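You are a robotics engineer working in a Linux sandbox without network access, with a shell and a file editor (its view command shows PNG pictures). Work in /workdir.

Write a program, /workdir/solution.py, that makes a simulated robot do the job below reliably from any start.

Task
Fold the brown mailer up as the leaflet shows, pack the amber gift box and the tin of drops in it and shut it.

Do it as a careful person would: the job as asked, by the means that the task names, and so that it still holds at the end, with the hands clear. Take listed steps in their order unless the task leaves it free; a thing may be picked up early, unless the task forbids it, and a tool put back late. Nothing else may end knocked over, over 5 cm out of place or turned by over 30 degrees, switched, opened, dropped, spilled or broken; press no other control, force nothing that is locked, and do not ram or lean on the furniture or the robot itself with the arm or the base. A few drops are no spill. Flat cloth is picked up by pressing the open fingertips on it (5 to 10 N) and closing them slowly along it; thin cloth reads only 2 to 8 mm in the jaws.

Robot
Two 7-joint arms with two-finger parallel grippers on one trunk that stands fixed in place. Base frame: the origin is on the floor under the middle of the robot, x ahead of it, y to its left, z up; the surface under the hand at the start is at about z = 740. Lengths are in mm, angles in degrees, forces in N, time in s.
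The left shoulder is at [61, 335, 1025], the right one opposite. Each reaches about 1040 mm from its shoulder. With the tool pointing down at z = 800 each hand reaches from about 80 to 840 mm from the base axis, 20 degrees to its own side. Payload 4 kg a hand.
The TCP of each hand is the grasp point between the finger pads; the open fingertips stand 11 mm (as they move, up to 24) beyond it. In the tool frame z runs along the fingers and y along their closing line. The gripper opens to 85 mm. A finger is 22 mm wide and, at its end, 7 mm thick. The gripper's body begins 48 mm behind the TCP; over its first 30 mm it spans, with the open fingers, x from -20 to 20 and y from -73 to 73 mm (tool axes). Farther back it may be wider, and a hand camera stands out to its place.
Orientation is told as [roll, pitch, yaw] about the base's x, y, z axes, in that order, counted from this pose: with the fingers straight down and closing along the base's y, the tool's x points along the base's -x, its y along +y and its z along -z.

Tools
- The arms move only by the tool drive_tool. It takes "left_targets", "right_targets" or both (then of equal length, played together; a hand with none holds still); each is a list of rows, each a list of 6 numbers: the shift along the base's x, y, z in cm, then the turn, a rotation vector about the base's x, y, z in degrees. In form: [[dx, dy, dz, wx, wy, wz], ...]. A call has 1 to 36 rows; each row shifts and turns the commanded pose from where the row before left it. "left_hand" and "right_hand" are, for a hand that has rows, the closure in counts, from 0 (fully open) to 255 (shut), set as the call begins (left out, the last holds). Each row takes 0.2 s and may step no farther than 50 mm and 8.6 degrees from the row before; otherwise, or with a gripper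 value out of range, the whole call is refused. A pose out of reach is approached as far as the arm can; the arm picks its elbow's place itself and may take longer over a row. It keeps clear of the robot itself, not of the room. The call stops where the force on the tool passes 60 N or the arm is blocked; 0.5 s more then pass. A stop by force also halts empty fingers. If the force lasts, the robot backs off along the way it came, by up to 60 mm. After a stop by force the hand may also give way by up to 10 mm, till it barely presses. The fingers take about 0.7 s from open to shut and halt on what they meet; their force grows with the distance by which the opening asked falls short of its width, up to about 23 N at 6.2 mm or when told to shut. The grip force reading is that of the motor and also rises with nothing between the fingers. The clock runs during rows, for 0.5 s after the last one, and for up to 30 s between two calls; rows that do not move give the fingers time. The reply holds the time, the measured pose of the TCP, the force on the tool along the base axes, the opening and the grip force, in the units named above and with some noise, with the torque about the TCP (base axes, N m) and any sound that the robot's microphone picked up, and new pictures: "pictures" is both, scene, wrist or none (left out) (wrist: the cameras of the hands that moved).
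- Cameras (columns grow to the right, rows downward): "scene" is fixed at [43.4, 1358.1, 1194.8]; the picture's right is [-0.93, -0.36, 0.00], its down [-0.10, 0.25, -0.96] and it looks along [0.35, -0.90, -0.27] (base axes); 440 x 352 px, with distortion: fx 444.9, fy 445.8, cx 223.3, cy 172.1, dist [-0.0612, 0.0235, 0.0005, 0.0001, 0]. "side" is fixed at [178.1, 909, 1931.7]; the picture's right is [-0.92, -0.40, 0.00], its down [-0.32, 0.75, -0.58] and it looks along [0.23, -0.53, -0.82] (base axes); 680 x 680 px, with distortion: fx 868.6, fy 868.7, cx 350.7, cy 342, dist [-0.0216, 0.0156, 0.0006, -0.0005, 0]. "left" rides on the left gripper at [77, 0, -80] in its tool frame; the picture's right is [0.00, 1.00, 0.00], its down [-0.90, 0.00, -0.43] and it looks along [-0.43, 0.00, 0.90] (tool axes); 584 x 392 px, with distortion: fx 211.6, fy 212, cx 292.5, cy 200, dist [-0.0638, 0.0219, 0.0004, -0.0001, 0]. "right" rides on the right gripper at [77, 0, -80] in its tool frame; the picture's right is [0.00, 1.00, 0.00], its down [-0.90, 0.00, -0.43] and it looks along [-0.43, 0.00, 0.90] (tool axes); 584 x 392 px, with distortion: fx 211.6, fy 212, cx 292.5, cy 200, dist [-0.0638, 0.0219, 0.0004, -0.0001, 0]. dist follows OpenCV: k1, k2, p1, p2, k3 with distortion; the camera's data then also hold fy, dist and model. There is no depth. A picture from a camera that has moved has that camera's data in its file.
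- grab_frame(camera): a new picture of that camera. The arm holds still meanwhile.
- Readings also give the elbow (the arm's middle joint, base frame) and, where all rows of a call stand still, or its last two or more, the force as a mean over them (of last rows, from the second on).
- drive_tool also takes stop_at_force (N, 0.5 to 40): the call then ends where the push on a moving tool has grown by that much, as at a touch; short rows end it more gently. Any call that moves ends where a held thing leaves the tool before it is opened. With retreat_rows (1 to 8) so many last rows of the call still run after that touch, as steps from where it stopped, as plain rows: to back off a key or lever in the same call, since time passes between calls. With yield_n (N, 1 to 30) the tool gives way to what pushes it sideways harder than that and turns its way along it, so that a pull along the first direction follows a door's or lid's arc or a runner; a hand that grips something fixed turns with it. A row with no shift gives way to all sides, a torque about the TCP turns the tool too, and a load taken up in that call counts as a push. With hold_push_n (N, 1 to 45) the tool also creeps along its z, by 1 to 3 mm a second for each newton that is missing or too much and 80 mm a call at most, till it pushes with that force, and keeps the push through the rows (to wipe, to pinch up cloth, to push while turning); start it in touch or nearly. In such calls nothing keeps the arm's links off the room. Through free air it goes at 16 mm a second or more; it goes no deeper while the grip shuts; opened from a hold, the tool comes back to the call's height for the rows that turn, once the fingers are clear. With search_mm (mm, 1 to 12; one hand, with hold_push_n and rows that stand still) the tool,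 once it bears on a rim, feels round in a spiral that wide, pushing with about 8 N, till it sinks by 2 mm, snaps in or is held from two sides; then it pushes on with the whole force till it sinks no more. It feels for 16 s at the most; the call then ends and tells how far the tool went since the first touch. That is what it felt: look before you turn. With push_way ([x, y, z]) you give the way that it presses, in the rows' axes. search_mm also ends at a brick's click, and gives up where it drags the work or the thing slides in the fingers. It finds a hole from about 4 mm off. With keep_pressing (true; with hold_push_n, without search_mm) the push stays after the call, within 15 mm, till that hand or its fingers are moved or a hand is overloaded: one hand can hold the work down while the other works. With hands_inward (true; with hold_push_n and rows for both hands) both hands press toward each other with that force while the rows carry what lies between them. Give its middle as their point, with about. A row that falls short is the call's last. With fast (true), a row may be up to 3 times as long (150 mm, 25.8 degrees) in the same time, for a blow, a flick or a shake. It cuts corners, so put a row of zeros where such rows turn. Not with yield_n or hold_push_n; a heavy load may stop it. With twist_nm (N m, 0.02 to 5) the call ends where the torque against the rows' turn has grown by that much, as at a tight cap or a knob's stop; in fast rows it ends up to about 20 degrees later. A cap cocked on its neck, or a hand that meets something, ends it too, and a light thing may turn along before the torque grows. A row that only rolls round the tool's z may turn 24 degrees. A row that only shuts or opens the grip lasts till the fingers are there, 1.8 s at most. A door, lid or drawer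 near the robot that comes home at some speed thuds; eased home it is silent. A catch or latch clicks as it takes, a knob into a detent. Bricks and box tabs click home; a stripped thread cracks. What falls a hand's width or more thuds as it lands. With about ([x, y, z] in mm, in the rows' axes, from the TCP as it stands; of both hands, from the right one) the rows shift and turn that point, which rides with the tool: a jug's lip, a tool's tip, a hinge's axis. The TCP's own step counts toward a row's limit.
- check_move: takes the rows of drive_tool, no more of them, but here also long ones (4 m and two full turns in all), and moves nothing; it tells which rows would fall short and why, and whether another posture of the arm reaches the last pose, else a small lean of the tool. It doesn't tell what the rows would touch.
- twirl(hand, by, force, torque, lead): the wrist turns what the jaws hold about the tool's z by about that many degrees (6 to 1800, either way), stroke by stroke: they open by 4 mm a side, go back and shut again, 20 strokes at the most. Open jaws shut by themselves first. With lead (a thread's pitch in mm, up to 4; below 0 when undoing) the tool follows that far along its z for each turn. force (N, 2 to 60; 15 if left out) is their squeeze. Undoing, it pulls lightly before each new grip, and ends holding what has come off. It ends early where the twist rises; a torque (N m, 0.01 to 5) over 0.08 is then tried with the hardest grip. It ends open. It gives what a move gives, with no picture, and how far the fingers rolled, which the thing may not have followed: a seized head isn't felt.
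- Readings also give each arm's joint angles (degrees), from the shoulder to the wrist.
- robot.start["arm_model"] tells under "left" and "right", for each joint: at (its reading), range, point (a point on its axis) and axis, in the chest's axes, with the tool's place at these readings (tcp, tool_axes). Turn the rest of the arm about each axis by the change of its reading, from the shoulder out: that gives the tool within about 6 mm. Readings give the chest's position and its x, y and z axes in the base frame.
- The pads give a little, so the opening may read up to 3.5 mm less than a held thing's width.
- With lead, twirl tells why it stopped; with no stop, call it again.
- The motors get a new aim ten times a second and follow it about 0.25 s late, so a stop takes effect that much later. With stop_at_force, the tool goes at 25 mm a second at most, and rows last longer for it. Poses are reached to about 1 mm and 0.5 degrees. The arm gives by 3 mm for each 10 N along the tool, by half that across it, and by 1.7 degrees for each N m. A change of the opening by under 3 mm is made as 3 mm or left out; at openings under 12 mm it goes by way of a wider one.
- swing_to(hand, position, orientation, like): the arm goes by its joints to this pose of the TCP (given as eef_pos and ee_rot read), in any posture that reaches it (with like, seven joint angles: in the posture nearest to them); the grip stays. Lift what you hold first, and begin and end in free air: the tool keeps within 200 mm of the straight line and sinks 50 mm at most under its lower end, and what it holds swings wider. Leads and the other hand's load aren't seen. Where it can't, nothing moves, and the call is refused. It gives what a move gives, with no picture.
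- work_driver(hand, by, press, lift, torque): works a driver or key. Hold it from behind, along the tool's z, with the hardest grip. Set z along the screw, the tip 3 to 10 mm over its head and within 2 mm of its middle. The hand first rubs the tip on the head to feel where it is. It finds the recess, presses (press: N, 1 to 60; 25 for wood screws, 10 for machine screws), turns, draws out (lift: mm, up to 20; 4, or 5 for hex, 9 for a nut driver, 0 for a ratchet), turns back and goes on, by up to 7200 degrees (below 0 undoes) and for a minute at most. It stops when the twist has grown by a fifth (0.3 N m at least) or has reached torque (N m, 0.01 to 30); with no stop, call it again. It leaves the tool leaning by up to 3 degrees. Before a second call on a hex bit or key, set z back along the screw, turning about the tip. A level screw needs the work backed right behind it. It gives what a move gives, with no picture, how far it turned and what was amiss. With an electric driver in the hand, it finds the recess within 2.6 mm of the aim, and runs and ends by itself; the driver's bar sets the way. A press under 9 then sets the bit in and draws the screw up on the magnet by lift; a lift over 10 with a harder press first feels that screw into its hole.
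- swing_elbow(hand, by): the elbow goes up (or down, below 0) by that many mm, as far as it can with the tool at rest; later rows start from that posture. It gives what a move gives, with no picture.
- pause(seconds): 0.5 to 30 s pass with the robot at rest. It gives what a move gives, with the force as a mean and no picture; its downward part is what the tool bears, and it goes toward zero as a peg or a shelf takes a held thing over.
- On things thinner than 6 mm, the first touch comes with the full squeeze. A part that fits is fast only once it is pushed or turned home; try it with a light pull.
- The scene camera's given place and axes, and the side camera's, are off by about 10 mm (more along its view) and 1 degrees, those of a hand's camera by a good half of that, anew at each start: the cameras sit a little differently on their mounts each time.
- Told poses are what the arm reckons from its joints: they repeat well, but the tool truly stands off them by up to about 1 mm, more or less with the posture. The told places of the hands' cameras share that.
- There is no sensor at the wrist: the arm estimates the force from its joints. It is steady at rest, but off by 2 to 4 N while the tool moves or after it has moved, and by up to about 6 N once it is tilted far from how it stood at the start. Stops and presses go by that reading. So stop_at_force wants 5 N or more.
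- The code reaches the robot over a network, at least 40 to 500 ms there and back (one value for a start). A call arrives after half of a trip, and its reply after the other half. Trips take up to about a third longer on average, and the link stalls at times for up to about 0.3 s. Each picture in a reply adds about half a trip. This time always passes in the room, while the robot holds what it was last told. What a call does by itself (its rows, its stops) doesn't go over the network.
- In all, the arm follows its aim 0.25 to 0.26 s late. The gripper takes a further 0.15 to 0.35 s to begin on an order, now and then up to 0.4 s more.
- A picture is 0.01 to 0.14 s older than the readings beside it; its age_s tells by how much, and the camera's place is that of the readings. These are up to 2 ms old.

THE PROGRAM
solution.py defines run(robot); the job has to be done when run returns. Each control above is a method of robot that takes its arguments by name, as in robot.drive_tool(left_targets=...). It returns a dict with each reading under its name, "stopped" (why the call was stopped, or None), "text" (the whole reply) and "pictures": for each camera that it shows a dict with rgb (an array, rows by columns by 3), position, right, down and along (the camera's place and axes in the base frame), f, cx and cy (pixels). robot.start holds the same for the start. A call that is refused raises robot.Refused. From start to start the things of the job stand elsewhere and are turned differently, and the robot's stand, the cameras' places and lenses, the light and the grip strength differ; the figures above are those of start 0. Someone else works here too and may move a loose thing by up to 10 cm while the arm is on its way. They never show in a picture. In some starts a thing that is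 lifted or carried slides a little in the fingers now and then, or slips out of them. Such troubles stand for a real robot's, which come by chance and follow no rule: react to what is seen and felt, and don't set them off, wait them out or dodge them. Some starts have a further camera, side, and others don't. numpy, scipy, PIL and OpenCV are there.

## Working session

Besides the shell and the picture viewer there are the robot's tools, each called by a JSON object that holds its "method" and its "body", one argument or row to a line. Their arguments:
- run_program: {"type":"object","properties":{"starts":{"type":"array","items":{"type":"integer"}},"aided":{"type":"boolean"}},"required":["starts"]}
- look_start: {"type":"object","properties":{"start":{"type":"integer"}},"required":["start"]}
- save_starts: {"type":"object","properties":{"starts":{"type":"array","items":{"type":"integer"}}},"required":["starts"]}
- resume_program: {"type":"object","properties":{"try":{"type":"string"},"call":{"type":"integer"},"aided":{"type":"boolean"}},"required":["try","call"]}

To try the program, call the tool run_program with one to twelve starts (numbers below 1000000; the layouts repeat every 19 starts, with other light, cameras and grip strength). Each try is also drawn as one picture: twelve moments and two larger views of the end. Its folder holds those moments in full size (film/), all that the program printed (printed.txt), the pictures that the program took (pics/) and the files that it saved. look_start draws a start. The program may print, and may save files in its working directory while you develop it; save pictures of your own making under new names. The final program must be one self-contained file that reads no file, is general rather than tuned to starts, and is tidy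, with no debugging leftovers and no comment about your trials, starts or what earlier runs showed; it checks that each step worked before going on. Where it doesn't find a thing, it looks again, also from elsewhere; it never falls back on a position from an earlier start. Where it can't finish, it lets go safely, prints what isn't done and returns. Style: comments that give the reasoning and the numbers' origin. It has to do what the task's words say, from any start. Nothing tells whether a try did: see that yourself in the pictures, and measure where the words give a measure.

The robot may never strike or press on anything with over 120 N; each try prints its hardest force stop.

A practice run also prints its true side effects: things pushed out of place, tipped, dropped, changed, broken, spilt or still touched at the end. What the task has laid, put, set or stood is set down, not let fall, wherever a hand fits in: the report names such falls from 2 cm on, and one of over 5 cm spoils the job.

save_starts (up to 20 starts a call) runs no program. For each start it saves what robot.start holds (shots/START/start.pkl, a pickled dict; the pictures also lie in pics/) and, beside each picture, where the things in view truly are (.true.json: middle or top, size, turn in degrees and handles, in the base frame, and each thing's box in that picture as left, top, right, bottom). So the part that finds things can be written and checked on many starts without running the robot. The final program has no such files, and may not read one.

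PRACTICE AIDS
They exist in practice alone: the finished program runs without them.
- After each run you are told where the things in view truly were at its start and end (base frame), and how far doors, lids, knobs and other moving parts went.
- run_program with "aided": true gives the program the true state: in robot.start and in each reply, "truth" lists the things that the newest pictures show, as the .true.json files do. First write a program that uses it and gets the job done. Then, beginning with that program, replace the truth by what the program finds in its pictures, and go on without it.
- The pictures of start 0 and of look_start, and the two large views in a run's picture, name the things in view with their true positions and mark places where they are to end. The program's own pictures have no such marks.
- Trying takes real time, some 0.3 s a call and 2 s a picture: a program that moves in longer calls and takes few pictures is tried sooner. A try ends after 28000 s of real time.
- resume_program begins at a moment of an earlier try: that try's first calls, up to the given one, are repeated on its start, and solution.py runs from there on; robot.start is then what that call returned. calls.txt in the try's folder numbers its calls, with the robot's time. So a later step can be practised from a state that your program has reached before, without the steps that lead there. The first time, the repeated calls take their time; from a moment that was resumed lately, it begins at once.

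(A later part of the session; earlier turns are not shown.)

{"method": "run_program", "body": {
  "starts": [200,201,202,203,204,205,206,207,208,209],
  "aided": false
}}

```text
start 200: the program ran to its end; ended at 852 s after 324 calls; force stops 0; side effects: none; picture: runs/048_start200/film.png
truly, at the start (base frame, mm): brown mailer middle [396.0, -14.0, 741.0], turned -111.0 degrees; amber gift box middle [451.0, 321.0, 751.0], turned -163.0 degrees; brown mailer inside top [400.0, -15.0, 743.0], turned -111.0 degrees; tin of drops middle [422.0, -324.0, 750.0], turned -42.0 degrees; brown mailer right lid wing middle [539.0, -200.0, 741.0], turned to 0.0 degrees (shut 90.0, open 0.0); brown mailer right back ear middle [440.0, -175.0, 741.0], turned to 0.0 degrees (shut 90.0, open 0.0); brown mailer lid middle [582.0, -85.0, 741.0], turned to 0.0 degrees (shut 90.0, open 0.0); brown mailer back wall middle [490.0, -50.0, 741.0], turned to -0.0 degrees (shut 90.0, open 0.0); brown mailer right outer wall middle [345.0, -147.0, 741.0], turned to 0.0 degrees (shut 90.0, open 0.0); brown mailer right wall top middle [332.0, -182.0, 741.0], turned to 0.0 degrees (shut 90.0, open 0.0); brown mailer right inner wall middle [318.0, -216.0, 741.0], turned to 0.0 degrees (shut 90.0, open 0.0); brown mailer tuck flap middle [671.0, -119.0, 741.0], turned to -0.0 degrees (shut 90.0, open 0.0); brown mailer left inner wall middle [473.0, 189.0, 741.0], turned to 0.0 degrees (shut 90.0, open 0.0); brown mailer left wall top middle [460.0, 154.0, 741.0], turned to 0.0 degrees (shut 90.0, open 0.0); brown mailer left front ear middle [351.0, 148.0, 741.0], turned to -0.0 degrees (shut 90.0, open 0.0); brown mailer left outer wall middle [447.0, 120.0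, 741.0], turned to 0.0 degrees (shut 90.0, open 0.0)
truly, at the end (base frame, mm): brown mailer middle [513.0, 43.0, 741.0], turned -93.0 degrees; amber gift box middle [525.0, 78.0, 754.0], turned 177.0 degrees; brown mailer inside top [517.0, 43.0, 743.0], turned -93.0 degrees; tin of drops middle [534.0, 5.0, 753.0], turned 71.0 degrees; brown mailer left wall top middle [518.0, 148.0, 809.0], turned to 93.8 degrees (shut 90.0, open 0.0); brown mailer left lid wing middle [517.0, 140.0, 782.0], turned to 89.1 degrees (shut 90.0, open 0.0); brown mailer left outer wall middle [518.0, 152.0, 776.0], turned to 89.6 degrees (shut 90.0, open 0.0); brown mailer left inner wall middle [518.0, 144.0, 776.0], turned to 85.6 degrees (shut 90.0, open 0.0); brown mailer lid middle [513.0, 43.0, 807.0], turned to 90.9 degrees (shut 90.0, open 0.0); brown mailer left front ear middle [481.0, 150.0, 775.0], turned to 89.6 degrees (shut 90.0, open 0.0); brown mailer left back ear middle [554.0, 147.0, 774.0], turned to 89.6 degrees (shut 90.0, open 0.0); brown mailer right wall top middle [508.0, -62.0, 809.0], turned to 91.6 degrees (shut 90.0, open 0.0); brown mailer front wall middle [446.0, 46.0, 775.0], turned to 89.2 degrees (shut 90.0, open 0.0); brown mailer tuck flap middle [449.0, 46.0, 774.0], turned to 88.7 degrees (shut 90.0, open 0.0); brown mailer back wall middle [579.0, 40.0, 776.0], turned to 91.1 degrees (shut 90.0, open 0.0); brown mailer right lid wing middle [509.0, -54.0, 782.0], turned to 89.1 degrees (shut 90.0, open 0.0)
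truly, parts that move: brown mailer right lid wing turns from 90 (shut) to 0 (open) degrees: 0 at the start, -1.1 to 144.9 on the way, 89.1 at the end; brown mailer right back ear turns from 90 (shut) to 0 (open) degrees: 0 at the start, -51.9 to 90 on the way, 89.6 at the end; brown mailer lid turns from 90 (shut) to 0 (open) degrees: 0 at the start, -15 to 90.9 on the way, 90.9 at the end; brown mailer back wall turns from 90 (shut) to 0 (open) degrees: -0 at the start, -0 to 154.6 on the way, 91.1 at the end; brown mailer right outer wall turns from 90 (shut) to 0 (open) degrees: 0 at the start, 0 to 90.4 on the way, 89.6 at the end; brown mailer right wall top turns from 90 (shut) to 0 (open) degrees: 0 at the start, -0.5 to 99.7 on the way, 91.6 at the end; brown mailer right inner wall turns from 90 (shut) to 0 (open) degrees: 0 at the start, 0 to 109.1 on the way, 87.8 at the end; brown mailer tuck flap turns from 90 (shut) to 0 (open) degrees: -0 at the start, -12 to 132.4 on the way, 88.7 at the end
packing the tin of drops: stopped in row 7 (right hand): the held thing left the tool; the commanded pose is now the measured one
The mailer is folded, packed and shut.

start 201: the program ran to its end; ended at 769 s after 309 calls; force stops 0; side effects: none; picture: runs/048_start201/film.png
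truly, at the start (base frame, mm): brown mailer middle [370.0, -44.0, 741.0], turned -127.0 degrees; amber gift box middle [376.0, 254.0, 751.0], turned -53.0 degrees; brown mailer inside top [373.0, -47.0, 743.0], turned -127.0 degrees; tin of drops middle [392.0, -449.0, 750.0], turned 148.0 degrees; brown mailer left inner wall middle [499.0, 130.0, 741.0], turned to 0.0 degrees (shut 90.0, open 0.0); brown mailer left wall top middle [477.0, 100.0, 741.0], turned to 0.0 degrees (shut 90.0, open 0.0); brown mailer left outer wall middle [455.0, 70.0, 741.0], turned to 0.0 degrees (shut 90.0, open 0.0); brown mailer right lid wing middle [458.0, -262.0, 741.0], turned to 0.0 degrees (shut 90.0, open 0.0); brown mailer left front ear middle [370.0, 123.0, 741.0], turned to -0.0 degrees (shut 90.0, open 0.0); brown mailer left back ear middle [530.0, 5.0, 741.0], turned to 0.0 degrees (shut 90.0, open 0.0); brown mailer tuck flap middle [607.0, -220.0, 741.0], turned to -0.0 degrees (shut 90.0, open 0.0); brown mailer right back ear middle [369.0, -212.0, 741.0], turned to 0.0 degrees (shut 90.0, open 0.0); brown mailer lid middle [530.0, -163.0, 741.0], turned to 0.0 degrees (shut 90.0, open 0.0); brown mailer left lid wing middle [604.0, -65.0, 741.0], turned to 0.0 degrees (shut 90.0, open 0.0); brown mailer front wall middle [289.0, 15.0, 741.0], turned to 0.0 degrees (shut 90.0, open 0.0); brown mailer back wall middle [451.0, -104.0, 741.0], turned to -0.0 degrees (shut 90.0, open 0.0)
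truly, at the end (base frame, mm): brown mailer middle [511.0, 45.0, 741.0], turned -90.0 degrees; amber gift box middle [518.0, 81.0, 754.0], turned -179.0 degrees; brown mailer inside top [515.0, 45.0, 743.0], turned -90.0 degrees; tin of drops middle [534.0, 9.0, 753.0], turned -99.0 degrees; brown mailer left wall top middle [510.0, 150.0, 809.0], turned to 93.9 degrees (shut 90.0, open 0.0); brown mailer left lid wing middle [510.0, 142.0, 782.0], turned to 89.1 degrees (shut 90.0, open 0.0); brown mailer left outer wall middle [510.0, 153.0, 776.0], turned to 89.6 degrees (shut 90.0, open 0.0); brown mailer left inner wall middle [510.0, 146.0, 776.0], turned to 85.5 degrees (shut 90.0, open 0.0); brown mailer lid middle [511.0, 45.0, 807.0], turned to 90.9 degrees (shut 90.0, open 0.0); brown mailer left front ear middle [473.0, 150.0, 775.0], turned to 89.6 degrees (shut 90.0, open 0.0); brown mailer left back ear middle [546.0, 150.0, 774.0], turned to 89.6 degrees (shut 90.0, open 0.0); brown mailer right wall top middle [511.0, -60.0, 809.0], turned to 93.4 degrees (shut 90.0, open 0.0); brown mailer front wall middle [444.0, 44.0, 775.0], turned to 89.2 degrees (shut 90.0, open 0.0); brown mailer tuck flap middle [447.0, 44.0, 774.0], turned to 88.7 degrees (shut 90.0, open 0.0); brown mailer back wall middle [576.0, 45.0, 776.0], turned to 91.1 degrees (shut 90.0, open 0.0); brown mailer right lid wing middle [511.0, -53.0, 782.0], turned to 89.1 degrees (shut 90.0, open 0.0)
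truly, parts that move: brown mailer left inner wall turns from 90 (shut) to 0 (open) degrees: 0 at the start, 0 to 108.7 on the way, 85.5 at the end; brown mailer left wall top turns from 90 (shut) to 0 (open) degrees: 0 at the start, -0.1 to 99.5 on the way, 93.9 at the end; brown mailer left outer wall turns from 90 (shut) to 0 (open) degrees: 0 at the start, 0 to 90.4 on the way, 89.6 at the end; brown mailer right lid wing turns from 90 (shut) to 0 (open) degrees: 0 at the start, -1.5 to 145 on the way, 89.1 at the end; brown mailer left front ear turns from 90 (shut) to 0 (open) degrees: -0 at the start, -12.4 to 90 on the way, 89.6 at the end; brown mailer left back ear turns from 90 (shut) to 0 (open) degrees: 0 at the start, -52.9 to 90 on the way, 89.6 at the end; brown mailer tuck flap turns from 90 (shut) to 0 (open) degrees: -0 at the start, -11.8 to 131.6 on the way, 88.7 at the end; brown mailer right back ear turns from 90 (shut) to 0 (open) degrees: 0 at the start, -52.9 to 90 on the way, 89.6 at the end
packing the tin of drops: stopped in row 7 (right hand): the held thing left the tool; the commanded pose is now the measured one
The mailer is folded, packed and shut.

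start 202: the program ran to its end; ended at 736 s after 313 calls; force stops 0; side effects: none; picture: runs/048_start202/film.png
truly, at the start (base frame, mm): brown mailer middle [522.0, -133.0, 741.0], turned -44.0 degrees; amber gift box middle [490.0, 239.0, 751.0], turned 80.0 degrees; brown mailer inside top [525.0, -130.0, 743.0], turned -44.0 degrees; tin of drops middle [347.0, -318.0, 750.0], turned 101.0 degrees; brown mailer right front ear middle [551.0, -298.0, 741.0], turned to -0.0 degrees (shut 90.0, open 0.0); brown mailer right wall top middle [652.0, -258.0, 741.0], turned to 0.0 degrees (shut 90.0, open 0.0); brown mailer right inner wall middle [678.0, -283.0, 741.0], turned to 0.0 degrees (shut 90.0, open 0.0); brown mailer right outer wall middle [625.0, -232.0, 741.0], turned to 0.0 degrees (shut 90.0, open 0.0); brown mailer left lid wing middle [573.0, 96.0, 741.0], turned to 0.0 degrees (shut 90.0, open 0.0); brown mailer left back ear middle [494.0, 32.0, 741.0], turned to 0.0 degrees (shut 90.0, open 0.0); brown mailer front wall middle [453.0, -205.0, 741.0], turned to 0.0 degrees (shut 90.0, open 0.0); brown mailer lid middle [661.0, 11.0, 741.0], turned to 0.0 degrees (shut 90.0, open 0.0); brown mailer left wall top middle [393.0, -8.0, 741.0], turned to 0.0 degrees (shut 90.0, open 0.0); brown mailer left outer wall middle [420.0, -34.0, 741.0], turned to 0.0 degrees (shut 90.0, open 0.0); brown mailer left inner wall middle [366.0, 17.0, 741.0], turned to 0.0 degrees (shut 90.0, open 0.0); brown mailer right back ear middle [688.0, -155.0, 741.0], turned to 0.0 degrees (shut 90.0, open 0.0)
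truly, at the end (base frame, mm): brown mailer middle [515.0, 46.0, 741.0], turned -90.0 degrees; amber gift box middle [525.0, 81.0, 754.0], turned 1.0 degrees; brown mailer inside top [519.0, 46.0, 743.0], turned -90.0 degrees; tin of drops middle [538.0, 10.0, 753.0], turned -169.0 degrees; brown mailer left wall top middle [514.0, 151.0, 809.0], turned to 92.6 degrees (shut 90.0, open 0.0); brown mailer left lid wing middle [514.0, 144.0, 782.0], turned to 89.1 degrees (shut 90.0, open 0.0); brown mailer left outer wall middle [514.0, 155.0, 776.0], turned to 89.6 degrees (shut 90.0, open 0.0); brown mailer left inner wall middle [514.0, 148.0, 776.0], turned to 86.8 degrees (shut 90.0, open 0.0); brown mailer lid middle [515.0, 46.0, 807.0], turned to 90.9 degrees (shut 90.0, open 0.0); brown mailer left front ear middle [477.0, 151.0, 775.0], turned to 89.6 degrees (shut 90.0, open 0.0); brown mailer left back ear middle [550.0, 152.0, 774.0], turned to 89.6 degrees (shut 90.0, open 0.0); brown mailer right wall top middle [515.0, -59.0, 809.0], turned to 93.9 degrees (shut 90.0, open 0.0); brown mailer front wall middle [448.0, 46.0, 775.0], turned to 89.2 degrees (shut 90.0, open 0.0); brown mailer tuck flap middle [451.0, 46.0, 774.0], turned to 88.7 degrees (shut 90.0, open 0.0); brown mailer back wall middle [580.0, 47.0, 776.0], turned to 91.1 degrees (shut 90.0, open 0.0); brown mailer right lid wing middle [515.0, -51.0, 782.0], turned to 89.1 degrees (shut 90.0, open 0.0)
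truly, parts that move: brown mailer right front ear turns from 90 (shut) to 0 (open) degrees: -0 at the start, -13.8 to 90 on the way, 89.6 at the end; brown mailer right wall top turns from 90 (shut) to 0 (open) degrees: 0 at the start, -0.5 to 99.7 on the way, 93.9 at the end; brown mailer right inner wall turns from 90 (shut) to 0 (open) degrees: 0 at the start, -0.1 to 107.6 on the way, 85.5 at the end; brown mailer right outer wall turns from 90 (shut) to 0 (open) degrees: 0 at the start, 0 to 90.4 on the way, 89.6 at the end; brown mailer left lid wing turns from 90 (shut) to 0 (open) degrees: 0 at the start, -1.3 to 144.3 on the way, 89.1 at the end; brown mailer left back ear turns from 90 (shut) to 0 (open) degrees: 0 at the start, -52.9 to 90 on the way, 89.6 at the end; brown mailer front wall turns from 90 (shut) to 0 (open) degrees: 0 at the start, 0 to 141.6 on the way, 89.2 at the end; brown mailer lid turns from 90 (shut) to 0 (open) degrees: 0 at the start, -15.1 to 90.9 on the way, 90.9 at the end
The mailer is folded, packed and shut.

start 203: the program ran to its end; ended at 704 s after 298 calls; force stops 0; side effects: none; picture: runs/048_start203/film.png
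truly, at the start (base frame, mm): brown mailer middle [519.0, -17.0, 741.0], turned -60.0 degrees; amber gift box middle [555.0, 266.0, 751.0], turned 66.0 degrees; brown mailer inside top [522.0, -15.0, 743.0], turned -60.0 degrees; tin of drops middle [507.0, -486.0, 750.0], turned -154.0 degrees; brown mailer right front ear middle [501.0, -184.0, 741.0], turned to -0.0 degrees (shut 90.0, open 0.0); brown mailer left outer wall middle [446.0, 106.0, 741.0], turned to 0.0 degrees (shut 90.0, open 0.0); brown mailer left wall top middle [428.0, 138.0, 741.0], turned to 0.0 degrees (shut 90.0, open 0.0); brown mailer right wall top middle [609.0, -172.0, 741.0], turned to 0.0 degrees (shut 90.0, open 0.0); brown mailer right outer wall middle [591.0, -140.0, 741.0], turned to 0.0 degrees (shut 90.0, open 0.0); brown mailer right inner wall middle [628.0, -204.0, 741.0], turned to 0.0 degrees (shut 90.0, open 0.0); brown mailer left inner wall middle [409.0, 170.0, 741.0], turned to 0.0 degrees (shut 90.0, open 0.0); brown mailer left front ear middle [365.0, 49.0, 741.0], turned to -0.0 degrees (shut 90.0, open 0.0); brown mailer left back ear middle [536.0, 149.0, 741.0], turned to 0.0 degrees (shut 90.0, open 0.0); brown mailer front wall middle [432.0, -68.0, 741.0], turned to 0.0 degrees (shut 90.0, open 0.0); brown mailer back wall middle [605.0, 34.0, 741.0], turned to -0.0 degrees (shut 90.0, open 0.0); brown mailer right back ear middle [672.0, -83.0, 741.0], turned to 0.0 degrees (shut 90.0, open 0.0)
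truly, at the end (base frame, mm): brown mailer middle [514.0, 44.0, 741.0], turned -89.0 degrees; amber gift box middle [527.0, 79.0, 754.0], turned 1.0 degrees; brown mailer inside top [518.0, 44.0, 743.0], turned -89.0 degrees; tin of drops middle [539.0, 7.0, 753.0], turned -68.0 degrees; brown mailer left wall top middle [513.0, 149.0, 809.0], turned to 92.0 degrees (shut 90.0, open 0.0); brown mailer left lid wing middle [513.0, 142.0, 782.0], turned to 89.1 degrees (shut 90.0, open 0.0); brown mailer left outer wall middle [513.0, 153.0, 776.0], turned to 89.6 degrees (shut 90.0, open 0.0); brown mailer left inner wall middle [513.0, 146.0, 776.0], turned to 87.4 degrees (shut 90.0, open 0.0); brown mailer lid middle [515.0, 44.0, 807.0], turned to 90.9 degrees (shut 90.0, open 0.0); brown mailer left front ear middle [476.0, 149.0, 775.0], turned to 89.6 degrees (shut 90.0, open 0.0); brown mailer left back ear middle [549.0, 150.0, 774.0], turned to 89.6 degrees (shut 90.0, open 0.0); brown mailer right wall top middle [516.0, -61.0, 809.0], turned to 91.7 degrees (shut 90.0, open 0.0); brown mailer front wall middle [447.0, 43.0, 775.0], turned to 89.2 degrees (shut 90.0, open 0.0); brown mailer tuck flap middle [450.0, 43.0, 774.0], turned to 88.7 degrees (shut 90.0, open 0.0); brown mailer back wall middle [580.0, 45.0, 776.0], turned to 91.1 degrees (shut 90.0, open 0.0); brown mailer right lid wing middle [516.0, -53.0, 782.0], turned to 89.1 degrees (shut 90.0, open 0.0)
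truly, parts that move: brown mailer right front ear turns from 90 (shut) to 0 (open) degrees: -0 at the start, -11.9 to 90 on the way, 89.6 at the end; brown mailer left outer wall turns from 90 (shut) to 0 (open) degrees: 0 at the start, 0 to 90.4 on the way, 89.6 at the end; brown mailer left wall top turns from 90 (shut) to 0 (open) degrees: 0 at the start, -0.1 to 99.5 on the way, 92 at the end; brown mailer right wall top turns from 90 (shut) to 0 (open) degrees: 0 at the start, -0.4 to 99.7 on the way, 91.7 at the end; brown mailer right outer wall turns from 90 (shut) to 0 (open) degrees: 0 at the start, 0 to 90.4 on the way, 89.6 at the end; brown mailer right inner wall turns from 90 (shut) to 0 (open) degrees: 0 at the start, 0 to 109.8 on the way, 87.7 at the end; brown mailer left inner wall turns from 90 (shut) to 0 (open) degrees: 0 at the start, 0 to 109.1 on the way, 87.4 at the end; brown mailer left front ear turns from 90 (shut) to 0 (open) degrees: -0 at the start, -11.9 to 90 on the way, 89.6 at the end
The mailer is folded, packed and shut.

start 204: the program ran to its end; ended at 720 s after 307 calls; force stops 0; side effects: none; picture: runs/048_start204/film.png
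truly, at the start (base frame, mm): brown mailer middle [435.0, -158.0, 741.0], turned -49.0 degrees; amber gift box middle [272.0, 247.0, 751.0], turned -122.0 degrees; brown mailer inside top [438.0, -155.0, 743.0], turned -49.0 degrees; tin of drops middle [462.0, -532.0, 750.0], turned 100.0 degrees; brown mailer right front ear middle [450.0, -324.0, 741.0], turned to -0.0 degrees (shut 90.0, open 0.0); brown mailer right inner wall middle [578.0, -320.0, 741.0], turned to 0.0 degrees (shut 90.0, open 0.0); brown mailer right wall top middle [554.0, -292.0, 741.0], turned to 0.0 degrees (shut 90.0, open 0.0); brown mailer right outer wall middle [529.0, -264.0, 741.0], turned to 0.0 degrees (shut 90.0, open 0.0); brown mailer left lid wing middle [504.0, 67.0, 741.0], turned to 0.0 degrees (shut 90.0, open 0.0); brown mailer lid middle [584.0, -26.0, 741.0], turned to 0.0 degrees (shut 90.0, open 0.0); brown mailer front wall middle [359.0, -224.0, 741.0], turned to 0.0 degrees (shut 90.0, open 0.0); brown mailer tuck flap middle [655.0, 38.0, 741.0], turned to -0.0 degrees (shut 90.0, open 0.0); brown mailer left back ear middle [420.0, 9.0, 741.0], turned to 0.0 degrees (shut 90.0, open 0.0); brown mailer back wall middle [510.0, -91.0, 741.0], turned to -0.0 degrees (shut 90.0, open 0.0); brown mailer right back ear middle [598.0, -193.0, 741.0], turned to 0.0 degrees (shut 90.0, open 0.0); brown mailer right lid wing middle [666.0, -117.0, 741.0], turned to 0.0 degrees (shut 90.0, open 0.0)
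truly, at the end (base frame, mm): brown mailer middle [524.0, 45.0, 741.0], turned -89.0 degrees; amber gift box middle [537.0, 81.0, 754.0], turned -178.0 degrees; brown mailer inside top [528.0, 45.0, 743.0], turned -89.0 degrees; tin of drops middle [547.0, 9.0, 753.0], turned -170.0 degrees; brown mailer left wall top middle [521.0, 150.0, 809.0], turned to 91.3 degrees (shut 90.0, open 0.0); brown mailer left lid wing middle [521.0, 142.0, 782.0], turned to 89.1 degrees (shut 90.0, open 0.0); brown mailer left outer wall middle [521.0, 154.0, 776.0], turned to 89.6 degrees (shut 90.0, open 0.0); brown mailer left inner wall middle [521.0, 146.0, 776.0], turned to 88.1 degrees (shut 90.0, open 0.0); brown mailer lid middle [524.0, 45.0, 807.0], turned to 90.9 degrees (shut 90.0, open 0.0); brown mailer left front ear middle [484.0, 149.0, 775.0], turned to 89.6 degrees (shut 90.0, open 0.0); brown mailer left back ear middle [557.0, 151.0, 774.0], turned to 89.6 degrees (shut 90.0, open 0.0); brown mailer right wall top middle [526.0, -60.0, 809.0], turned to 91.9 degrees (shut 90.0, open 0.0); brown mailer front wall middle [457.0, 44.0, 775.0], turned to 89.2 degrees (shut 90.0, open 0.0); brown mailer tuck flap middle [460.0, 44.0, 774.0], turned to 88.7 degrees (shut 90.0, open 0.0); brown mailer back wall middle [590.0, 47.0, 776.0], turned to 91.1 degrees (shut 90.0, open 0.0); brown mailer right lid wing middle [526.0, -52.0, 782.0], turned to 89.1 degrees (shut 90.0, open 0.0)
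truly, parts that move: brown mailer right front ear turns from 90 (shut) to 0 (open) degrees: -0 at the start, -12.7 to 90 on the way, 89.6 at the end; brown mailer right inner wall turns from 90 (shut) to 0 (open) degrees: 0 at the start, 0 to 109.1 on the way, 87.5 at the end; brown mailer right wall top turns from 90 (shut) to 0 (open) degrees: 0 at the start, -0.5 to 99.8 on the way, 91.9 at the end; brown mailer right outer wall turns from 90 (shut) to 0 (open) degrees: 0 at the start, 0 to 90.4 on the way, 89.6 at the end; brown mailer left lid wing turns from 90 (shut) to 0 (open) degrees: 0 at the start, 0 to 145 on the way, 89.1 at the end; brown mailer lid turns from 90 (shut) to 0 (open) degrees: 0 at the start, -14.7 to 90.9 on the way, 90.9 at the end; brown mailer front wall turns from 90 (shut) to 0 (open) degrees: 0 at the start, 0 to 141.1 on the way, 89.2 at the end; brown mailer tuck flap turns from 90 (shut) to 0 (open) degrees: -0 at the start, -11.6 to 130.9 on the way, 88.7 at the end
The mailer is folded, packed and shut.

start 205: the program ran to its end; ended at 790 s after 334 calls; force stops 0; side effects: none; picture: runs/048_start205/film.png
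truly, at the start (base frame, mm): brown mailer middle [542.0, -123.0, 741.0], turned -150.0 degrees; amber gift box middle [596.0, 134.0, 751.0], turned -109.0 degrees; brown mailer inside top [544.0, -126.0, 743.0], turned -150.0 degrees; tin of drops middle [599.0, -536.0, 750.0], turned 175.0 degrees; brown mailer right lid wing middle [535.0, -358.0, 741.0], turned to 0.0 degrees (shut 90.0, open 0.0); brown mailer tuck flap middle [689.0, -379.0, 741.0], turned to -0.0 degrees (shut 90.0, open 0.0); brown mailer lid middle [641.0, -296.0, 741.0], turned to 0.0 degrees (shut 90.0, open 0.0); brown mailer left front ear middle [610.0, 30.0, 741.0], turned to -0.0 degrees (shut 90.0, open 0.0); brown mailer right back ear middle [474.0, -276.0, 741.0], turned to 0.0 degrees (shut 90.0, open 0.0); brown mailer front wall middle [492.0, -36.0, 741.0], turned to 0.0 degrees (shut 90.0, open 0.0); brown mailer left outer wall middle [666.0, -52.0, 741.0], turned to 0.0 degrees (shut 90.0, open 0.0); brown mailer back wall middle [592.0, -210.0, 741.0], turned to -0.0 degrees (shut 90.0, open 0.0); brown mailer left wall top middle [698.0, -34.0, 741.0], turned to 0.0 degrees (shut 90.0, open 0.0); brown mailer left inner wall middle [730.0, -15.0, 741.0], turned to 0.0 degrees (shut 90.0, open 0.0); brown mailer right front ear middle [376.0, -104.0, 741.0], turned to -0.0 degrees (shut 90.0, open 0.0); brown mailer right outer wall middle [418.0, -194.0, 741.0], turned to 0.0 degrees (shut 90.0, open 0.0)
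truly, at the end (base frame, mm): brown mailer middle [513.0, 45.0, 741.0], turned -90.0 degrees; amber gift box middle [528.0, 81.0, 754.0], turned -179.0 degrees; brown mailer inside top [517.0, 45.0, 743.0], turned -90.0 degrees; tin of drops middle [536.0, 10.0, 753.0], turned -96.0 degrees; brown mailer right lid wing middle [583.0, -78.0, 876.0], turned to -1.4 degrees (shut 90.0, open 0.0); brown mailer left lid wing middle [583.0, 168.0, 876.0], turned to 0.4 degrees (shut 90.0, open 0.0); brown mailer tuck flap middle [585.0, 45.0, 970.0], turned to 0.9 degrees (shut 90.0, open 0.0); brown mailer right wall top middle [513.0, -60.0, 809.0], turned to 90.9 degrees (shut 90.0, open 0.0); brown mailer left wall top middle [514.0, 151.0, 809.0], turned to 91.5 degrees (shut 90.0, open 0.0); brown mailer lid middle [583.0, 45.0, 874.0], turned to -0.5 degrees (shut 90.0, open 0.0); brown mailer left outer wall middle [514.0, 154.0, 776.0], turned to 89.6 degrees (shut 90.0, open 0.0); brown mailer right outer wall middle [513.0, -63.0, 776.0], turned to 89.6 degrees (shut 90.0, open 0.0); brown mailer right inner wall middle [513.0, -56.0, 776.0], turned to 88.5 degrees (shut 90.0, open 0.0); brown mailer left inner wall middle [514.0, 147.0, 776.0], turned to 87.9 degrees (shut 90.0, open 0.0); brown mailer right back ear middle [550.0, -60.0, 775.0], turned to 89.6 degrees (shut 90.0, open 0.0); brown mailer left front ear middle [477.0, 151.0, 775.0], turned to 89.6 degrees (shut 90.0, open 0.0)
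truly, parts that move: brown mailer right lid wing turns from 90 (shut) to 0 (open) degrees: 0 at the start, -1.5 to 0.4 on the way, -1.4 at the end; brown mailer tuck flap turns from 90 (shut) to 0 (open) degrees: -0 at the start, -0 to 1.4 on the way, 0.9 at the end; brown mailer lid turns from 90 (shut) to 0 (open) degrees: 0 at the start, -13.6 to 27.7 on the way, -0.5 at the end; brown mailer left front ear turns from 90 (shut) to 0 (open) degrees: -0 at the start, -11.5 to 90 on the way, 89.6 at the end; brown mailer right back ear turns from 90 (shut) to 0 (open) degrees: 0 at the start, -53.5 to 90 on the way, 89.6 at the end; brown mailer front wall turns from 90 (shut) to 0 (open) degrees: 0 at the start, 0 to 140.5 on the way, 89 at the end; brown mailer left outer wall turns from 90 (shut) to 0 (open) degrees: 0 at the start, 0 to 90.4 on the way, 89.6 at the end; brown mailer back wall turns from 90 (shut) to 0 (open) degrees: -0 at the start, -0 to 155.1 on the way, 89 at the end
packing the tin of drops: the tin of drops was not found
packing the tin of drops: the tin of drops was not found
packing the tin of drops: the tin of drops was not found
packing the tin of drops: the tin of drops was not found
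Stopped: packing the tin of drops did not work. Not done: packing the tin; wings; shutting the lid.

start 206: the program ran to its end; ended at 796 s after 307 calls; force stops 0; side effects: none; picture: runs/048_start206/film.png
truly, at the start (base frame, mm): brown mailer middle [459.0, -36.0, 741.0], turned -144.0 degrees; amber gift box middle [417.0, 313.0, 751.0], turned -67.0 degrees; brown mailer inside top [461.0, -39.0, 743.0], turned -144.0 degrees; tin of drops middle [512.0, -417.0, 750.0], turned -147.0 degrees; brown mailer right lid wing middle [477.0, -270.0, 741.0], turned to 0.0 degrees (shut 90.0, open 0.0); brown mailer lid middle [576.0, -198.0, 741.0], turned to 0.0 degrees (shut 90.0, open 0.0); brown mailer right back ear middle [407.0, -195.0, 741.0], turned to 0.0 degrees (shut 90.0, open 0.0); brown mailer back wall middle [518.0, -117.0, 741.0], turned to -0.0 degrees (shut 90.0, open 0.0); brown mailer left front ear middle [511.0, 124.0, 741.0], turned to -0.0 degrees (shut 90.0, open 0.0); brown mailer tuck flap middle [631.0, -275.0, 741.0], turned to -0.0 degrees (shut 90.0, open 0.0); brown mailer left outer wall middle [575.0, 48.0, 741.0], turned to 0.0 degrees (shut 90.0, open 0.0); brown mailer left wall top middle [605.0, 69.0, 741.0], turned to 0.0 degrees (shut 90.0, open 0.0); brown mailer right outer wall middle [343.0, -119.0, 741.0], turned to 0.0 degrees (shut 90.0, open 0.0); brown mailer left inner wall middle [635.0, 91.0, 741.0], turned to 0.0 degrees (shut 90.0, open 0.0); brown mailer left lid wing middle [676.0, -127.0, 741.0], turned to 0.0 degrees (shut 90.0, open 0.0); brown mailer right wall top middle [313.0, -141.0, 741.0], turned to 0.0 degrees (shut 90.0, open 0.0)
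truly, at the end (base frame, mm): brown mailer middle [518.0, 46.0, 741.0], turned -90.0 degrees; amber gift box middle [531.0, 81.0, 754.0], turned -180.0 degrees; brown mailer inside top [522.0, 46.0, 743.0], turned -90.0 degrees; tin of drops middle [539.0, 10.0, 753.0], turned -58.0 degrees; brown mailer left wall top middle [518.0, 151.0, 809.0], turned to 90.9 degrees (shut 90.0, open 0.0); brown mailer left lid wing middle [518.0, 143.0, 782.0], turned to 89.1 degrees (shut 90.0, open 0.0); brown mailer left inner wall middle [518.0, 147.0, 776.0], turned to 88.5 degrees (shut 90.0, open 0.0); brown mailer left outer wall middle [518.0, 154.0, 776.0], turned to 89.6 degrees (shut 90.0, open 0.0); brown mailer lid middle [518.0, 46.0, 807.0], turned to 90.9 degrees (shut 90.0, open 0.0); brown mailer left front ear middle [481.0, 151.0, 775.0], turned to 89.6 degrees (shut 90.0, open 0.0); brown mailer left back ear middle [554.0, 151.0, 774.0], turned to 89.6 degrees (shut 90.0, open 0.0); brown mailer right wall top middle [517.0, -59.0, 809.0], turned to 92.5 degrees (shut 90.0, open 0.0); brown mailer front wall middle [451.0, 46.0, 775.0], turned to 89.2 degrees (shut 90.0, open 0.0); brown mailer tuck flap middle [454.0, 46.0, 774.0], turned to 88.7 degrees (shut 90.0, open 0.0); brown mailer back wall middle [583.0, 45.0, 776.0], turned to 91.1 degrees (shut 90.0, open 0.0); brown mailer right lid wing middle [517.0, -52.0, 782.0], turned to 89.1 degrees (shut 90.0, open 0.0)
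truly, parts that move: brown mailer right lid wing turns from 90 (shut) to 0 (open) degrees: 0 at the start, -1.4 to 144.8 on the way, 89.1 at the end; brown mailer lid turns from 90 (shut) to 0 (open) degrees: 0 at the start, -13.3 to 90.9 on the way, 90.9 at the end; brown mailer right back ear turns from 90 (shut) to 0 (open) degrees: 0 at the start, -50.1 to 90 on the way, 89.6 at the end; brown mailer back wall turns from 90 (shut) to 0 (open) degrees: -0 at the start, -0 to 154.1 on the way, 91.1 at the end; brown mailer left front ear turns from 90 (shut) to 0 (open) degrees: -0 at the start, -12.8 to 90 on the way, 89.6 at the end; brown mailer tuck flap turns from 90 (shut) to 0 (open) degrees: -0 at the start, -12.2 to 132 on the way, 88.7 at the end; brown mailer left outer wall turns from 90 (shut) to 0 (open) degrees: 0 at the start, 0 to 90.4 on the way, 89.6 at the end; brown mailer left wall top turns from 90 (shut) to 0 (open) degrees: 0 at the start, -0.1 to 99.3 on the way, 90.9 at the end
The mailer is folded, packed and shut.

start 207: the program ran to its end; ended at 748 s after 314 calls; force stops 0; side effects: none; picture: runs/048_start207/film.png
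truly, at the start (base frame, mm): brown mailer middle [422.0, 200.0, 741.0], turned -152.0 degrees; amber gift box middle [398.0, 446.0, 751.0], turned -67.0 degrees; brown mailer inside top [424.0, 197.0, 743.0], turned -152.0 degrees; tin of drops middle [610.0, -254.0, 750.0], turned 18.0 degrees; brown mailer left front ear middle [495.0, 351.0, 741.0], turned to -0.0 degrees (shut 90.0, open 0.0); brown mailer tuck flap middle [561.0, -60.0, 741.0], turned to -0.0 degrees (shut 90.0, open 0.0); brown mailer left outer wall middle [548.0, 267.0, 741.0], turned to 0.0 degrees (shut 90.0, open 0.0); brown mailer left wall top middle [581.0, 285.0, 741.0], turned to 0.0 degrees (shut 90.0, open 0.0); brown mailer left inner wall middle [613.0, 302.0, 741.0], turned to 0.0 degrees (shut 90.0, open 0.0); brown mailer front wall middle [375.0, 288.0, 741.0], turned to 0.0 degrees (shut 90.0, open 0.0); brown mailer lid middle [516.0, 24.0, 741.0], turned to 0.0 degrees (shut 90.0, open 0.0); brown mailer right lid wing middle [409.0, -35.0, 741.0], turned to 0.0 degrees (shut 90.0, open 0.0); brown mailer left lid wing middle [625.0, 81.0, 741.0], turned to 0.0 degrees (shut 90.0, open 0.0); brown mailer left back ear middle [588.0, 176.0, 741.0], turned to 0.0 degrees (shut 90.0, open 0.0); brown mailer back wall middle [470.0, 111.0, 741.0], turned to -0.0 degrees (shut 90.0, open 0.0); brown mailer right back ear middle [350.0, 49.0, 741.0], turned to 0.0 degrees (shut 90.0, open 0.0)
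truly, at the end (base frame, mm): brown mailer middle [529.0, 45.0, 741.0], turned -92.0 degrees; amber gift box middle [541.0, 79.0, 754.0], turned 179.0 degrees; brown mailer inside top [533.0, 45.0, 743.0], turned -92.0 degrees; brown mailer left wall top middle [532.0, 150.0, 809.0], turned to 91.7 degrees (shut 90.0, open 0.0); brown mailer left lid wing middle [532.0, 143.0, 782.0], turned to 89.1 degrees (shut 90.0, open 0.0); brown mailer left outer wall middle [532.0, 154.0, 776.0], turned to 89.6 degrees (shut 90.0, open 0.0); brown mailer left inner wall middle [532.0, 147.0, 776.0], turned to 87.7 degrees (shut 90.0, open 0.0); brown mailer lid middle [529.0, 45.0, 807.0], turned to 90.9 degrees (shut 90.0, open 0.0); brown mailer left front ear middle [496.0, 152.0, 775.0], turned to 89.6 degrees (shut 90.0, open 0.0); brown mailer left back ear middle [568.0, 149.0, 774.0], turned to 89.6 degrees (shut 90.0, open 0.0); brown mailer right wall top middle [525.0, -60.0, 809.0], turned to 91.4 degrees (shut 90.0, open 0.0); brown mailer front wall middle [462.0, 48.0, 775.0], turned to 89.2 degrees (shut 90.0, open 0.0); brown mailer tuck flap middle [465.0, 47.0, 774.0], turned to 88.7 degrees (shut 90.0, open 0.0); brown mailer back wall middle [594.0, 43.0, 776.0], turned to 91.1 degrees (shut 90.0, open 0.0); brown mailer right lid wing middle [525.0, -52.0, 782.0], turned to 89.1 degrees (shut 90.0, open 0.0); brown mailer right outer wall middle [525.0, -63.0, 776.0], turned to 89.6 degrees (shut 90.0, open 0.0)
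truly, parts that move: brown mailer left front ear turns from 90 (shut) to 0 (open) degrees: -0 at the start, -27.9 to 90 on the way, 89.6 at the end; brown mailer tuck flap turns from 90 (shut) to 0 (open) degrees: -0 at the start, -12.1 to 130.2 on the way, 88.7 at the end; brown mailer left outer wall turns from 90 (shut) to 0 (open) degrees: 0 at the start, 0 to 90.4 on the way, 89.6 at the end; brown mailer left wall top turns from 90 (shut) to 0 (open) degrees: 0 at the start, -0.1 to 99.5 on the way, 91.7 at the end; brown mailer left inner wall turns from 90 (shut) to 0 (open) degrees: 0 at the start, 0 to 109.4 on the way, 87.7 at the end; brown mailer front wall turns from 90 (shut) to 0 (open) degrees: 0 at the start, 0 to 147 on the way, 89.2 at the end; brown mailer lid turns from 90 (shut) to 0 (open) degrees: 0 at the start, -14.3 to 90.9 on the way, 90.9 at the end; brown mailer right lid wing turns from 90 (shut) to 0 (open) degrees: 0 at the start, -1 to 145.1 on the way, 89.1 at the end
The mailer is folded, packed and shut.

start 208: the program ran to its end; ended at 813 s after 306 calls; force stops 0; side effects: none; picture: runs/048_start208/film.png
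truly, at the start (base frame, mm): brown mailer middle [503.0, -126.0, 741.0], turned -24.0 degrees; amber gift box middle [396.0, 261.0, 751.0], turned 83.0 degrees; brown mailer inside top [505.0, -122.0, 743.0], turned -24.0 degrees; tin of drops middle [355.0, -354.0, 750.0], turned -133.0 degrees; brown mailer left lid wing middle [471.0, 107.0, 741.0], turned to 0.0 degrees (shut 90.0, open 0.0); brown mailer right front ear middle [587.0, -271.0, 741.0], turned to -0.0 degrees (shut 90.0, open 0.0); brown mailer left back ear middle [419.0, 19.0, 741.0], turned to 0.0 degrees (shut 90.0, open 0.0); brown mailer front wall middle [463.0, -218.0, 741.0], turned to 0.0 degrees (shut 90.0, open 0.0); brown mailer lid middle [583.0, 57.0, 741.0], turned to 0.0 degrees (shut 90.0, open 0.0); brown mailer tuck flap middle [621.0, 144.0, 741.0], turned to -0.0 degrees (shut 90.0, open 0.0); brown mailer back wall middle [543.0, -34.0, 741.0], turned to -0.0 degrees (shut 90.0, open 0.0); brown mailer left outer wall middle [372.0, -69.0, 741.0], turned to 0.0 degrees (shut 90.0, open 0.0); brown mailer left wall top middle [338.0, -54.0, 741.0], turned to 0.0 degrees (shut 90.0, open 0.0); brown mailer left inner wall middle [304.0, -39.0, 741.0], turned to 0.0 degrees (shut 90.0, open 0.0); brown mailer right outer wall middle [634.0, -183.0, 741.0], turned to 0.0 degrees (shut 90.0, open 0.0); brown mailer left front ear middle [340.0, -163.0, 741.0], turned to -0.0 degrees (shut 90.0, open 0.0)
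truly, at the end (base frame, mm): brown mailer middle [522.0, 47.0, 741.0], turned -92.0 degrees; amber gift box middle [536.0, 85.0, 754.0], turned -2.0 degrees; brown mailer inside top [526.0, 47.0, 743.0], turned -92.0 degrees; tin of drops middle [545.0, 9.0, 753.0], turned -47.0 degrees; brown mailer left wall top middle [526.0, 152.0, 810.0], turned to 90.3 degrees (shut 90.0, open 0.0); brown mailer left lid wing middle [526.0, 144.0, 782.0], turned to 89.1 degrees (shut 90.0, open 0.0); brown mailer left inner wall middle [526.0, 148.0, 776.0], turned to 89.1 degrees (shut 90.0, open 0.0); brown mailer left outer wall middle [526.0, 155.0, 776.0], turned to 89.6 degrees (shut 90.0, open 0.0); brown mailer lid middle [523.0, 47.0, 807.0], turned to 91.0 degrees (shut 90.0, open 0.0); brown mailer left front ear middle [489.0, 153.0, 775.0], turned to 89.6 degrees (shut 90.0, open 0.0); brown mailer left back ear middle [562.0, 151.0, 774.0], turned to 89.6 degrees (shut 90.0, open 0.0); brown mailer right wall top middle [519.0, -58.0, 809.0], turned to 93.8 degrees (shut 90.0, open 0.0); brown mailer front wall middle [456.0, 49.0, 775.0], turned to 89.3 degrees (shut 90.0, open 0.0); brown mailer tuck flap middle [459.0, 49.0, 774.0], turned to 88.7 degrees (shut 90.0, open 0.0); brown mailer back wall middle [588.0, 44.0, 776.0], turned to 91.1 degrees (shut 90.0, open 0.0); brown mailer right lid wing middle [519.0, -51.0, 782.0], turned to 89.1 degrees (shut 90.0, open 0.0)
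truly, parts that move: brown mailer left lid wing turns from 90 (shut) to 0 (open) degrees: 0 at the start, -0.2 to 145.1 on the way, 89.1 at the end; brown mailer right front ear turns from 90 (shut) to 0 (open) degrees: -0 at the start, -29 to 90 on the way, 89.6 at the end; brown mailer left back ear turns from 90 (shut) to 0 (open) degrees: 0 at the start, -49.2 to 90 on the way, 89.6 at the end; brown mailer front wall turns from 90 (shut) to 0 (open) degrees: 0 at the start, 0 to 147.4 on the way, 89.3 at the end; brown mailer lid turns from 90 (shut) to 0 (open) degrees: 0 at the start, -12.8 to 91 on the way, 91 at the end; brown mailer tuck flap turns from 90 (shut) to 0 (open) degrees: -0 at the start, -12.1 to 130.7 on the way, 88.7 at the end; brown mailer back wall turns from 90 (shut) to 0 (open) degrees: -0 at the start, -0 to 153.9 on the way, 91.1 at the end; brown mailer left outer wall turns from 90 (shut) to 0 (open) degrees: 0 at the start, 0 to 90.4 on the way, 89.6 at the end
The mailer is folded, packed and shut.

start 209: the program ran to its end; ended at 727 s after 275 calls; force stops 1, the hardest at 64 N; side effects: amber box is still touched; picture: runs/048_start209/film.png
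truly, at the start (base frame, mm): brown mailer middle [480.0, 166.0, 741.0], turned -58.0 degrees; amber gift box middle [484.0, 561.0, 751.0], turned 50.0 degrees; brown mailer inside top [483.0, 168.0, 743.0], turned -58.0 degrees; tin of drops middle [533.0, -177.0, 750.0], turned 60.0 degrees; brown mailer left lid wing middle [586.0, 376.0, 741.0], turned to 0.0 degrees (shut 90.0, open 0.0); brown mailer right front ear middle [467.0, -1.0, 741.0], turned to -0.0 degrees (shut 90.0, open 0.0); brown mailer left back ear middle [493.0, 333.0, 741.0], turned to 0.0 degrees (shut 90.0, open 0.0); brown mailer front wall middle [395.0, 113.0, 741.0], turned to 0.0 degrees (shut 90.0, open 0.0); brown mailer right outer wall middle [555.0, 45.0, 741.0], turned to 0.0 degrees (shut 90.0, open 0.0); brown mailer left inner wall middle [366.0, 350.0, 741.0], turned to 0.0 degrees (shut 90.0, open 0.0); brown mailer right wall top middle [575.0, 13.0, 741.0], turned to 0.0 degrees (shut 90.0, open 0.0); brown mailer left wall top middle [385.0, 318.0, 741.0], turned to 0.0 degrees (shut 90.0, open 0.0); brown mailer right inner wall middle [595.0, -18.0, 741.0], turned to 0.0 degrees (shut 90.0, open 0.0); brown mailer left outer wall middle [405.0, 287.0, 741.0], turned to 0.0 degrees (shut 90.0, open 0.0); brown mailer lid middle [649.0, 271.0, 741.0], turned to 0.0 degrees (shut 90.0, open 0.0); brown mailer tuck flap middle [730.0, 322.0, 741.0], turned to -0.0 degrees (shut 90.0, open 0.0)
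truly, at the end (base frame, mm): brown mailer middle [348.0, -334.0, 741.0], turned 46.0 degrees; amber gift box middle [177.0, -278.0, 751.0], turned 91.0 degrees; brown mailer inside top [345.0, -331.0, 743.0], turned 46.0 degrees; tin of drops middle [501.0, -385.0, 750.0], turned 63.0 degrees; brown mailer back wall middle [301.0, -288.0, 776.0], turned to 91.0 degrees (shut 90.0, open 0.0); brown mailer left back ear middle [249.0, -384.0, 774.0], turned to 89.6 degrees (shut 90.0, open 0.0); brown mailer left lid wing middle [219.0, -379.0, 875.0], turned to 2.6 degrees (shut 90.0, open 0.0); brown mailer lid middle [304.0, -291.0, 874.0], turned to 2.6 degrees (shut 90.0, open 0.0); brown mailer left inner wall middle [277.0, -406.0, 776.0], turned to 88.7 degrees (shut 90.0, open 0.0); brown mailer left outer wall middle [272.0, -411.0, 776.0], turned to 89.6 degrees (shut 90.0, open 0.0); brown mailer left wall top middle [274.0, -409.0, 809.0], turned to 90.7 degrees (shut 90.0, open 0.0); brown mailer left front ear middle [301.0, -434.0, 774.0], turned to 89.6 degrees (shut 90.0, open 0.0); brown mailer right back ear middle [396.0, -233.0, 774.0], turned to 89.6 degrees (shut 90.0, open 0.0); brown mailer tuck flap middle [309.0, -295.0, 969.0], turned to 0.7 degrees (shut 90.0, open 0.0); brown mailer front wall middle [396.0, -380.0, 775.0], turned to 89.5 degrees (shut 90.0, open 0.0); brown mailer right lid wing middle [390.0, -203.0, 875.0], turned to -1.2 degrees (shut 90.0, open 0.0)
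truly, parts that move: brown mailer left lid wing turns from 90 (shut) to 0 (open) degrees: 0 at the start, -0.6 to 3 on the way, 2.6 at the end; brown mailer right front ear turns from 90 (shut) to 0 (open) degrees: -0 at the start, -11.5 to 90 on the way, 89.6 at the end; brown mailer left back ear turns from 90 (shut) to 0 (open) degrees: 0 at the start, -48.3 to 90 on the way, 89.6 at the end; brown mailer front wall turns from 90 (shut) to 0 (open) degrees: 0 at the start, 0 to 140.5 on the way, 89.5 at the end; brown mailer right outer wall turns from 90 (shut) to 0 (open) degrees: 0 at the start, 0 to 90.4 on the way, 89.6 at the end; brown mailer left inner wall turns from 90 (shut) to 0 (open) degrees: 0 at the start, 0 to 109.5 on the way, 88.7 at the end; brown mailer right wall top turns from 90 (shut) to 0 (open) degrees: 0 at the start, -0.5 to 99.8 on the way, 93 at the end; brown mailer left wall top turns from 90 (shut) to 0 (open) degrees: 0 at the start, -0.1 to 99.8 on the way, 90.7 at the end
packing the amber gift box: stopped in row 11 (left hand): the held thing left the tool; the commanded pose is now the measured one
packing the amber gift box: stopped in row 2 (left hand): the force on the tool passed its limit at 64 N (the readings are from after the stop); the commanded pose is now the measured one
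packing the amber gift box: a pose is out of reach
while letting go: a pose is out of reach
looking: a pose is out of reach
looking: a pose is out of reach
looking: a pose is out of reach
while letting go: a pose is out of reach
Stopped: the mailer was not recognised. Not done: packing the gift box; packing the tin; wings; shutting the lid.
```

```bash
cd /workdir; for d in runs/048_*; do echo "$d: $(cat $d/printed.txt | tr '\n' '|')"; done
```

```text
runs/048_start200: packing the tin of drops: stopped in row 7 (right hand): the held thing left the tool; the commanded pose is now the measured one|The mailer is folded, packed and shut.|
runs/048_start201: packing the tin of drops: stopped in row 7 (right hand): the held thing left the tool; the commanded pose is now the measured one|The mailer is folded, packed and shut.|
runs/048_start202: The mailer is folded, packed and shut.|
runs/048_start203: The mailer is folded, packed and shut.|
runs/048_start204: The mailer is folded, packed and shut.|
runs/048_start205: packing the tin of drops: the tin of drops was not found|packing the tin of drops: the tin of drops was not found|packing the tin of drops: the tin of drops was not found|packing the tin of drops: the tin of drops was not found|Stopped: packing the tin of drops did not work. Not done: packing the tin; wings; shutting the lid.|
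runs/048_start206: The mailer is folded, packed and shut.|
runs/048_start207: The mailer is folded, packed and shut.|
runs/048_start208: The mailer is folded, packed and shut.|
runs/048_start209: packing the amber gift box: stopped in row 11 (left hand): the held thing left the tool; the commanded pose is now the measured one|packing the amber gift box: stopped in row 2 (left hand): the force on the tool passed its limit at 64 N (the readings are from after the stop); the commanded pose is now the measured one|packing the amber gift box: a pose is out of reach|while letting go: a pose is out of reach|looking: a pose is out of reach|looking: a pose is out of reach|looking: a pose is out of reach|while letting go: a pose is out of reach|Stopped: the mailer was not recognised. Not done: packing the gift box; packing the tin; wings; shutting the lid.|
```

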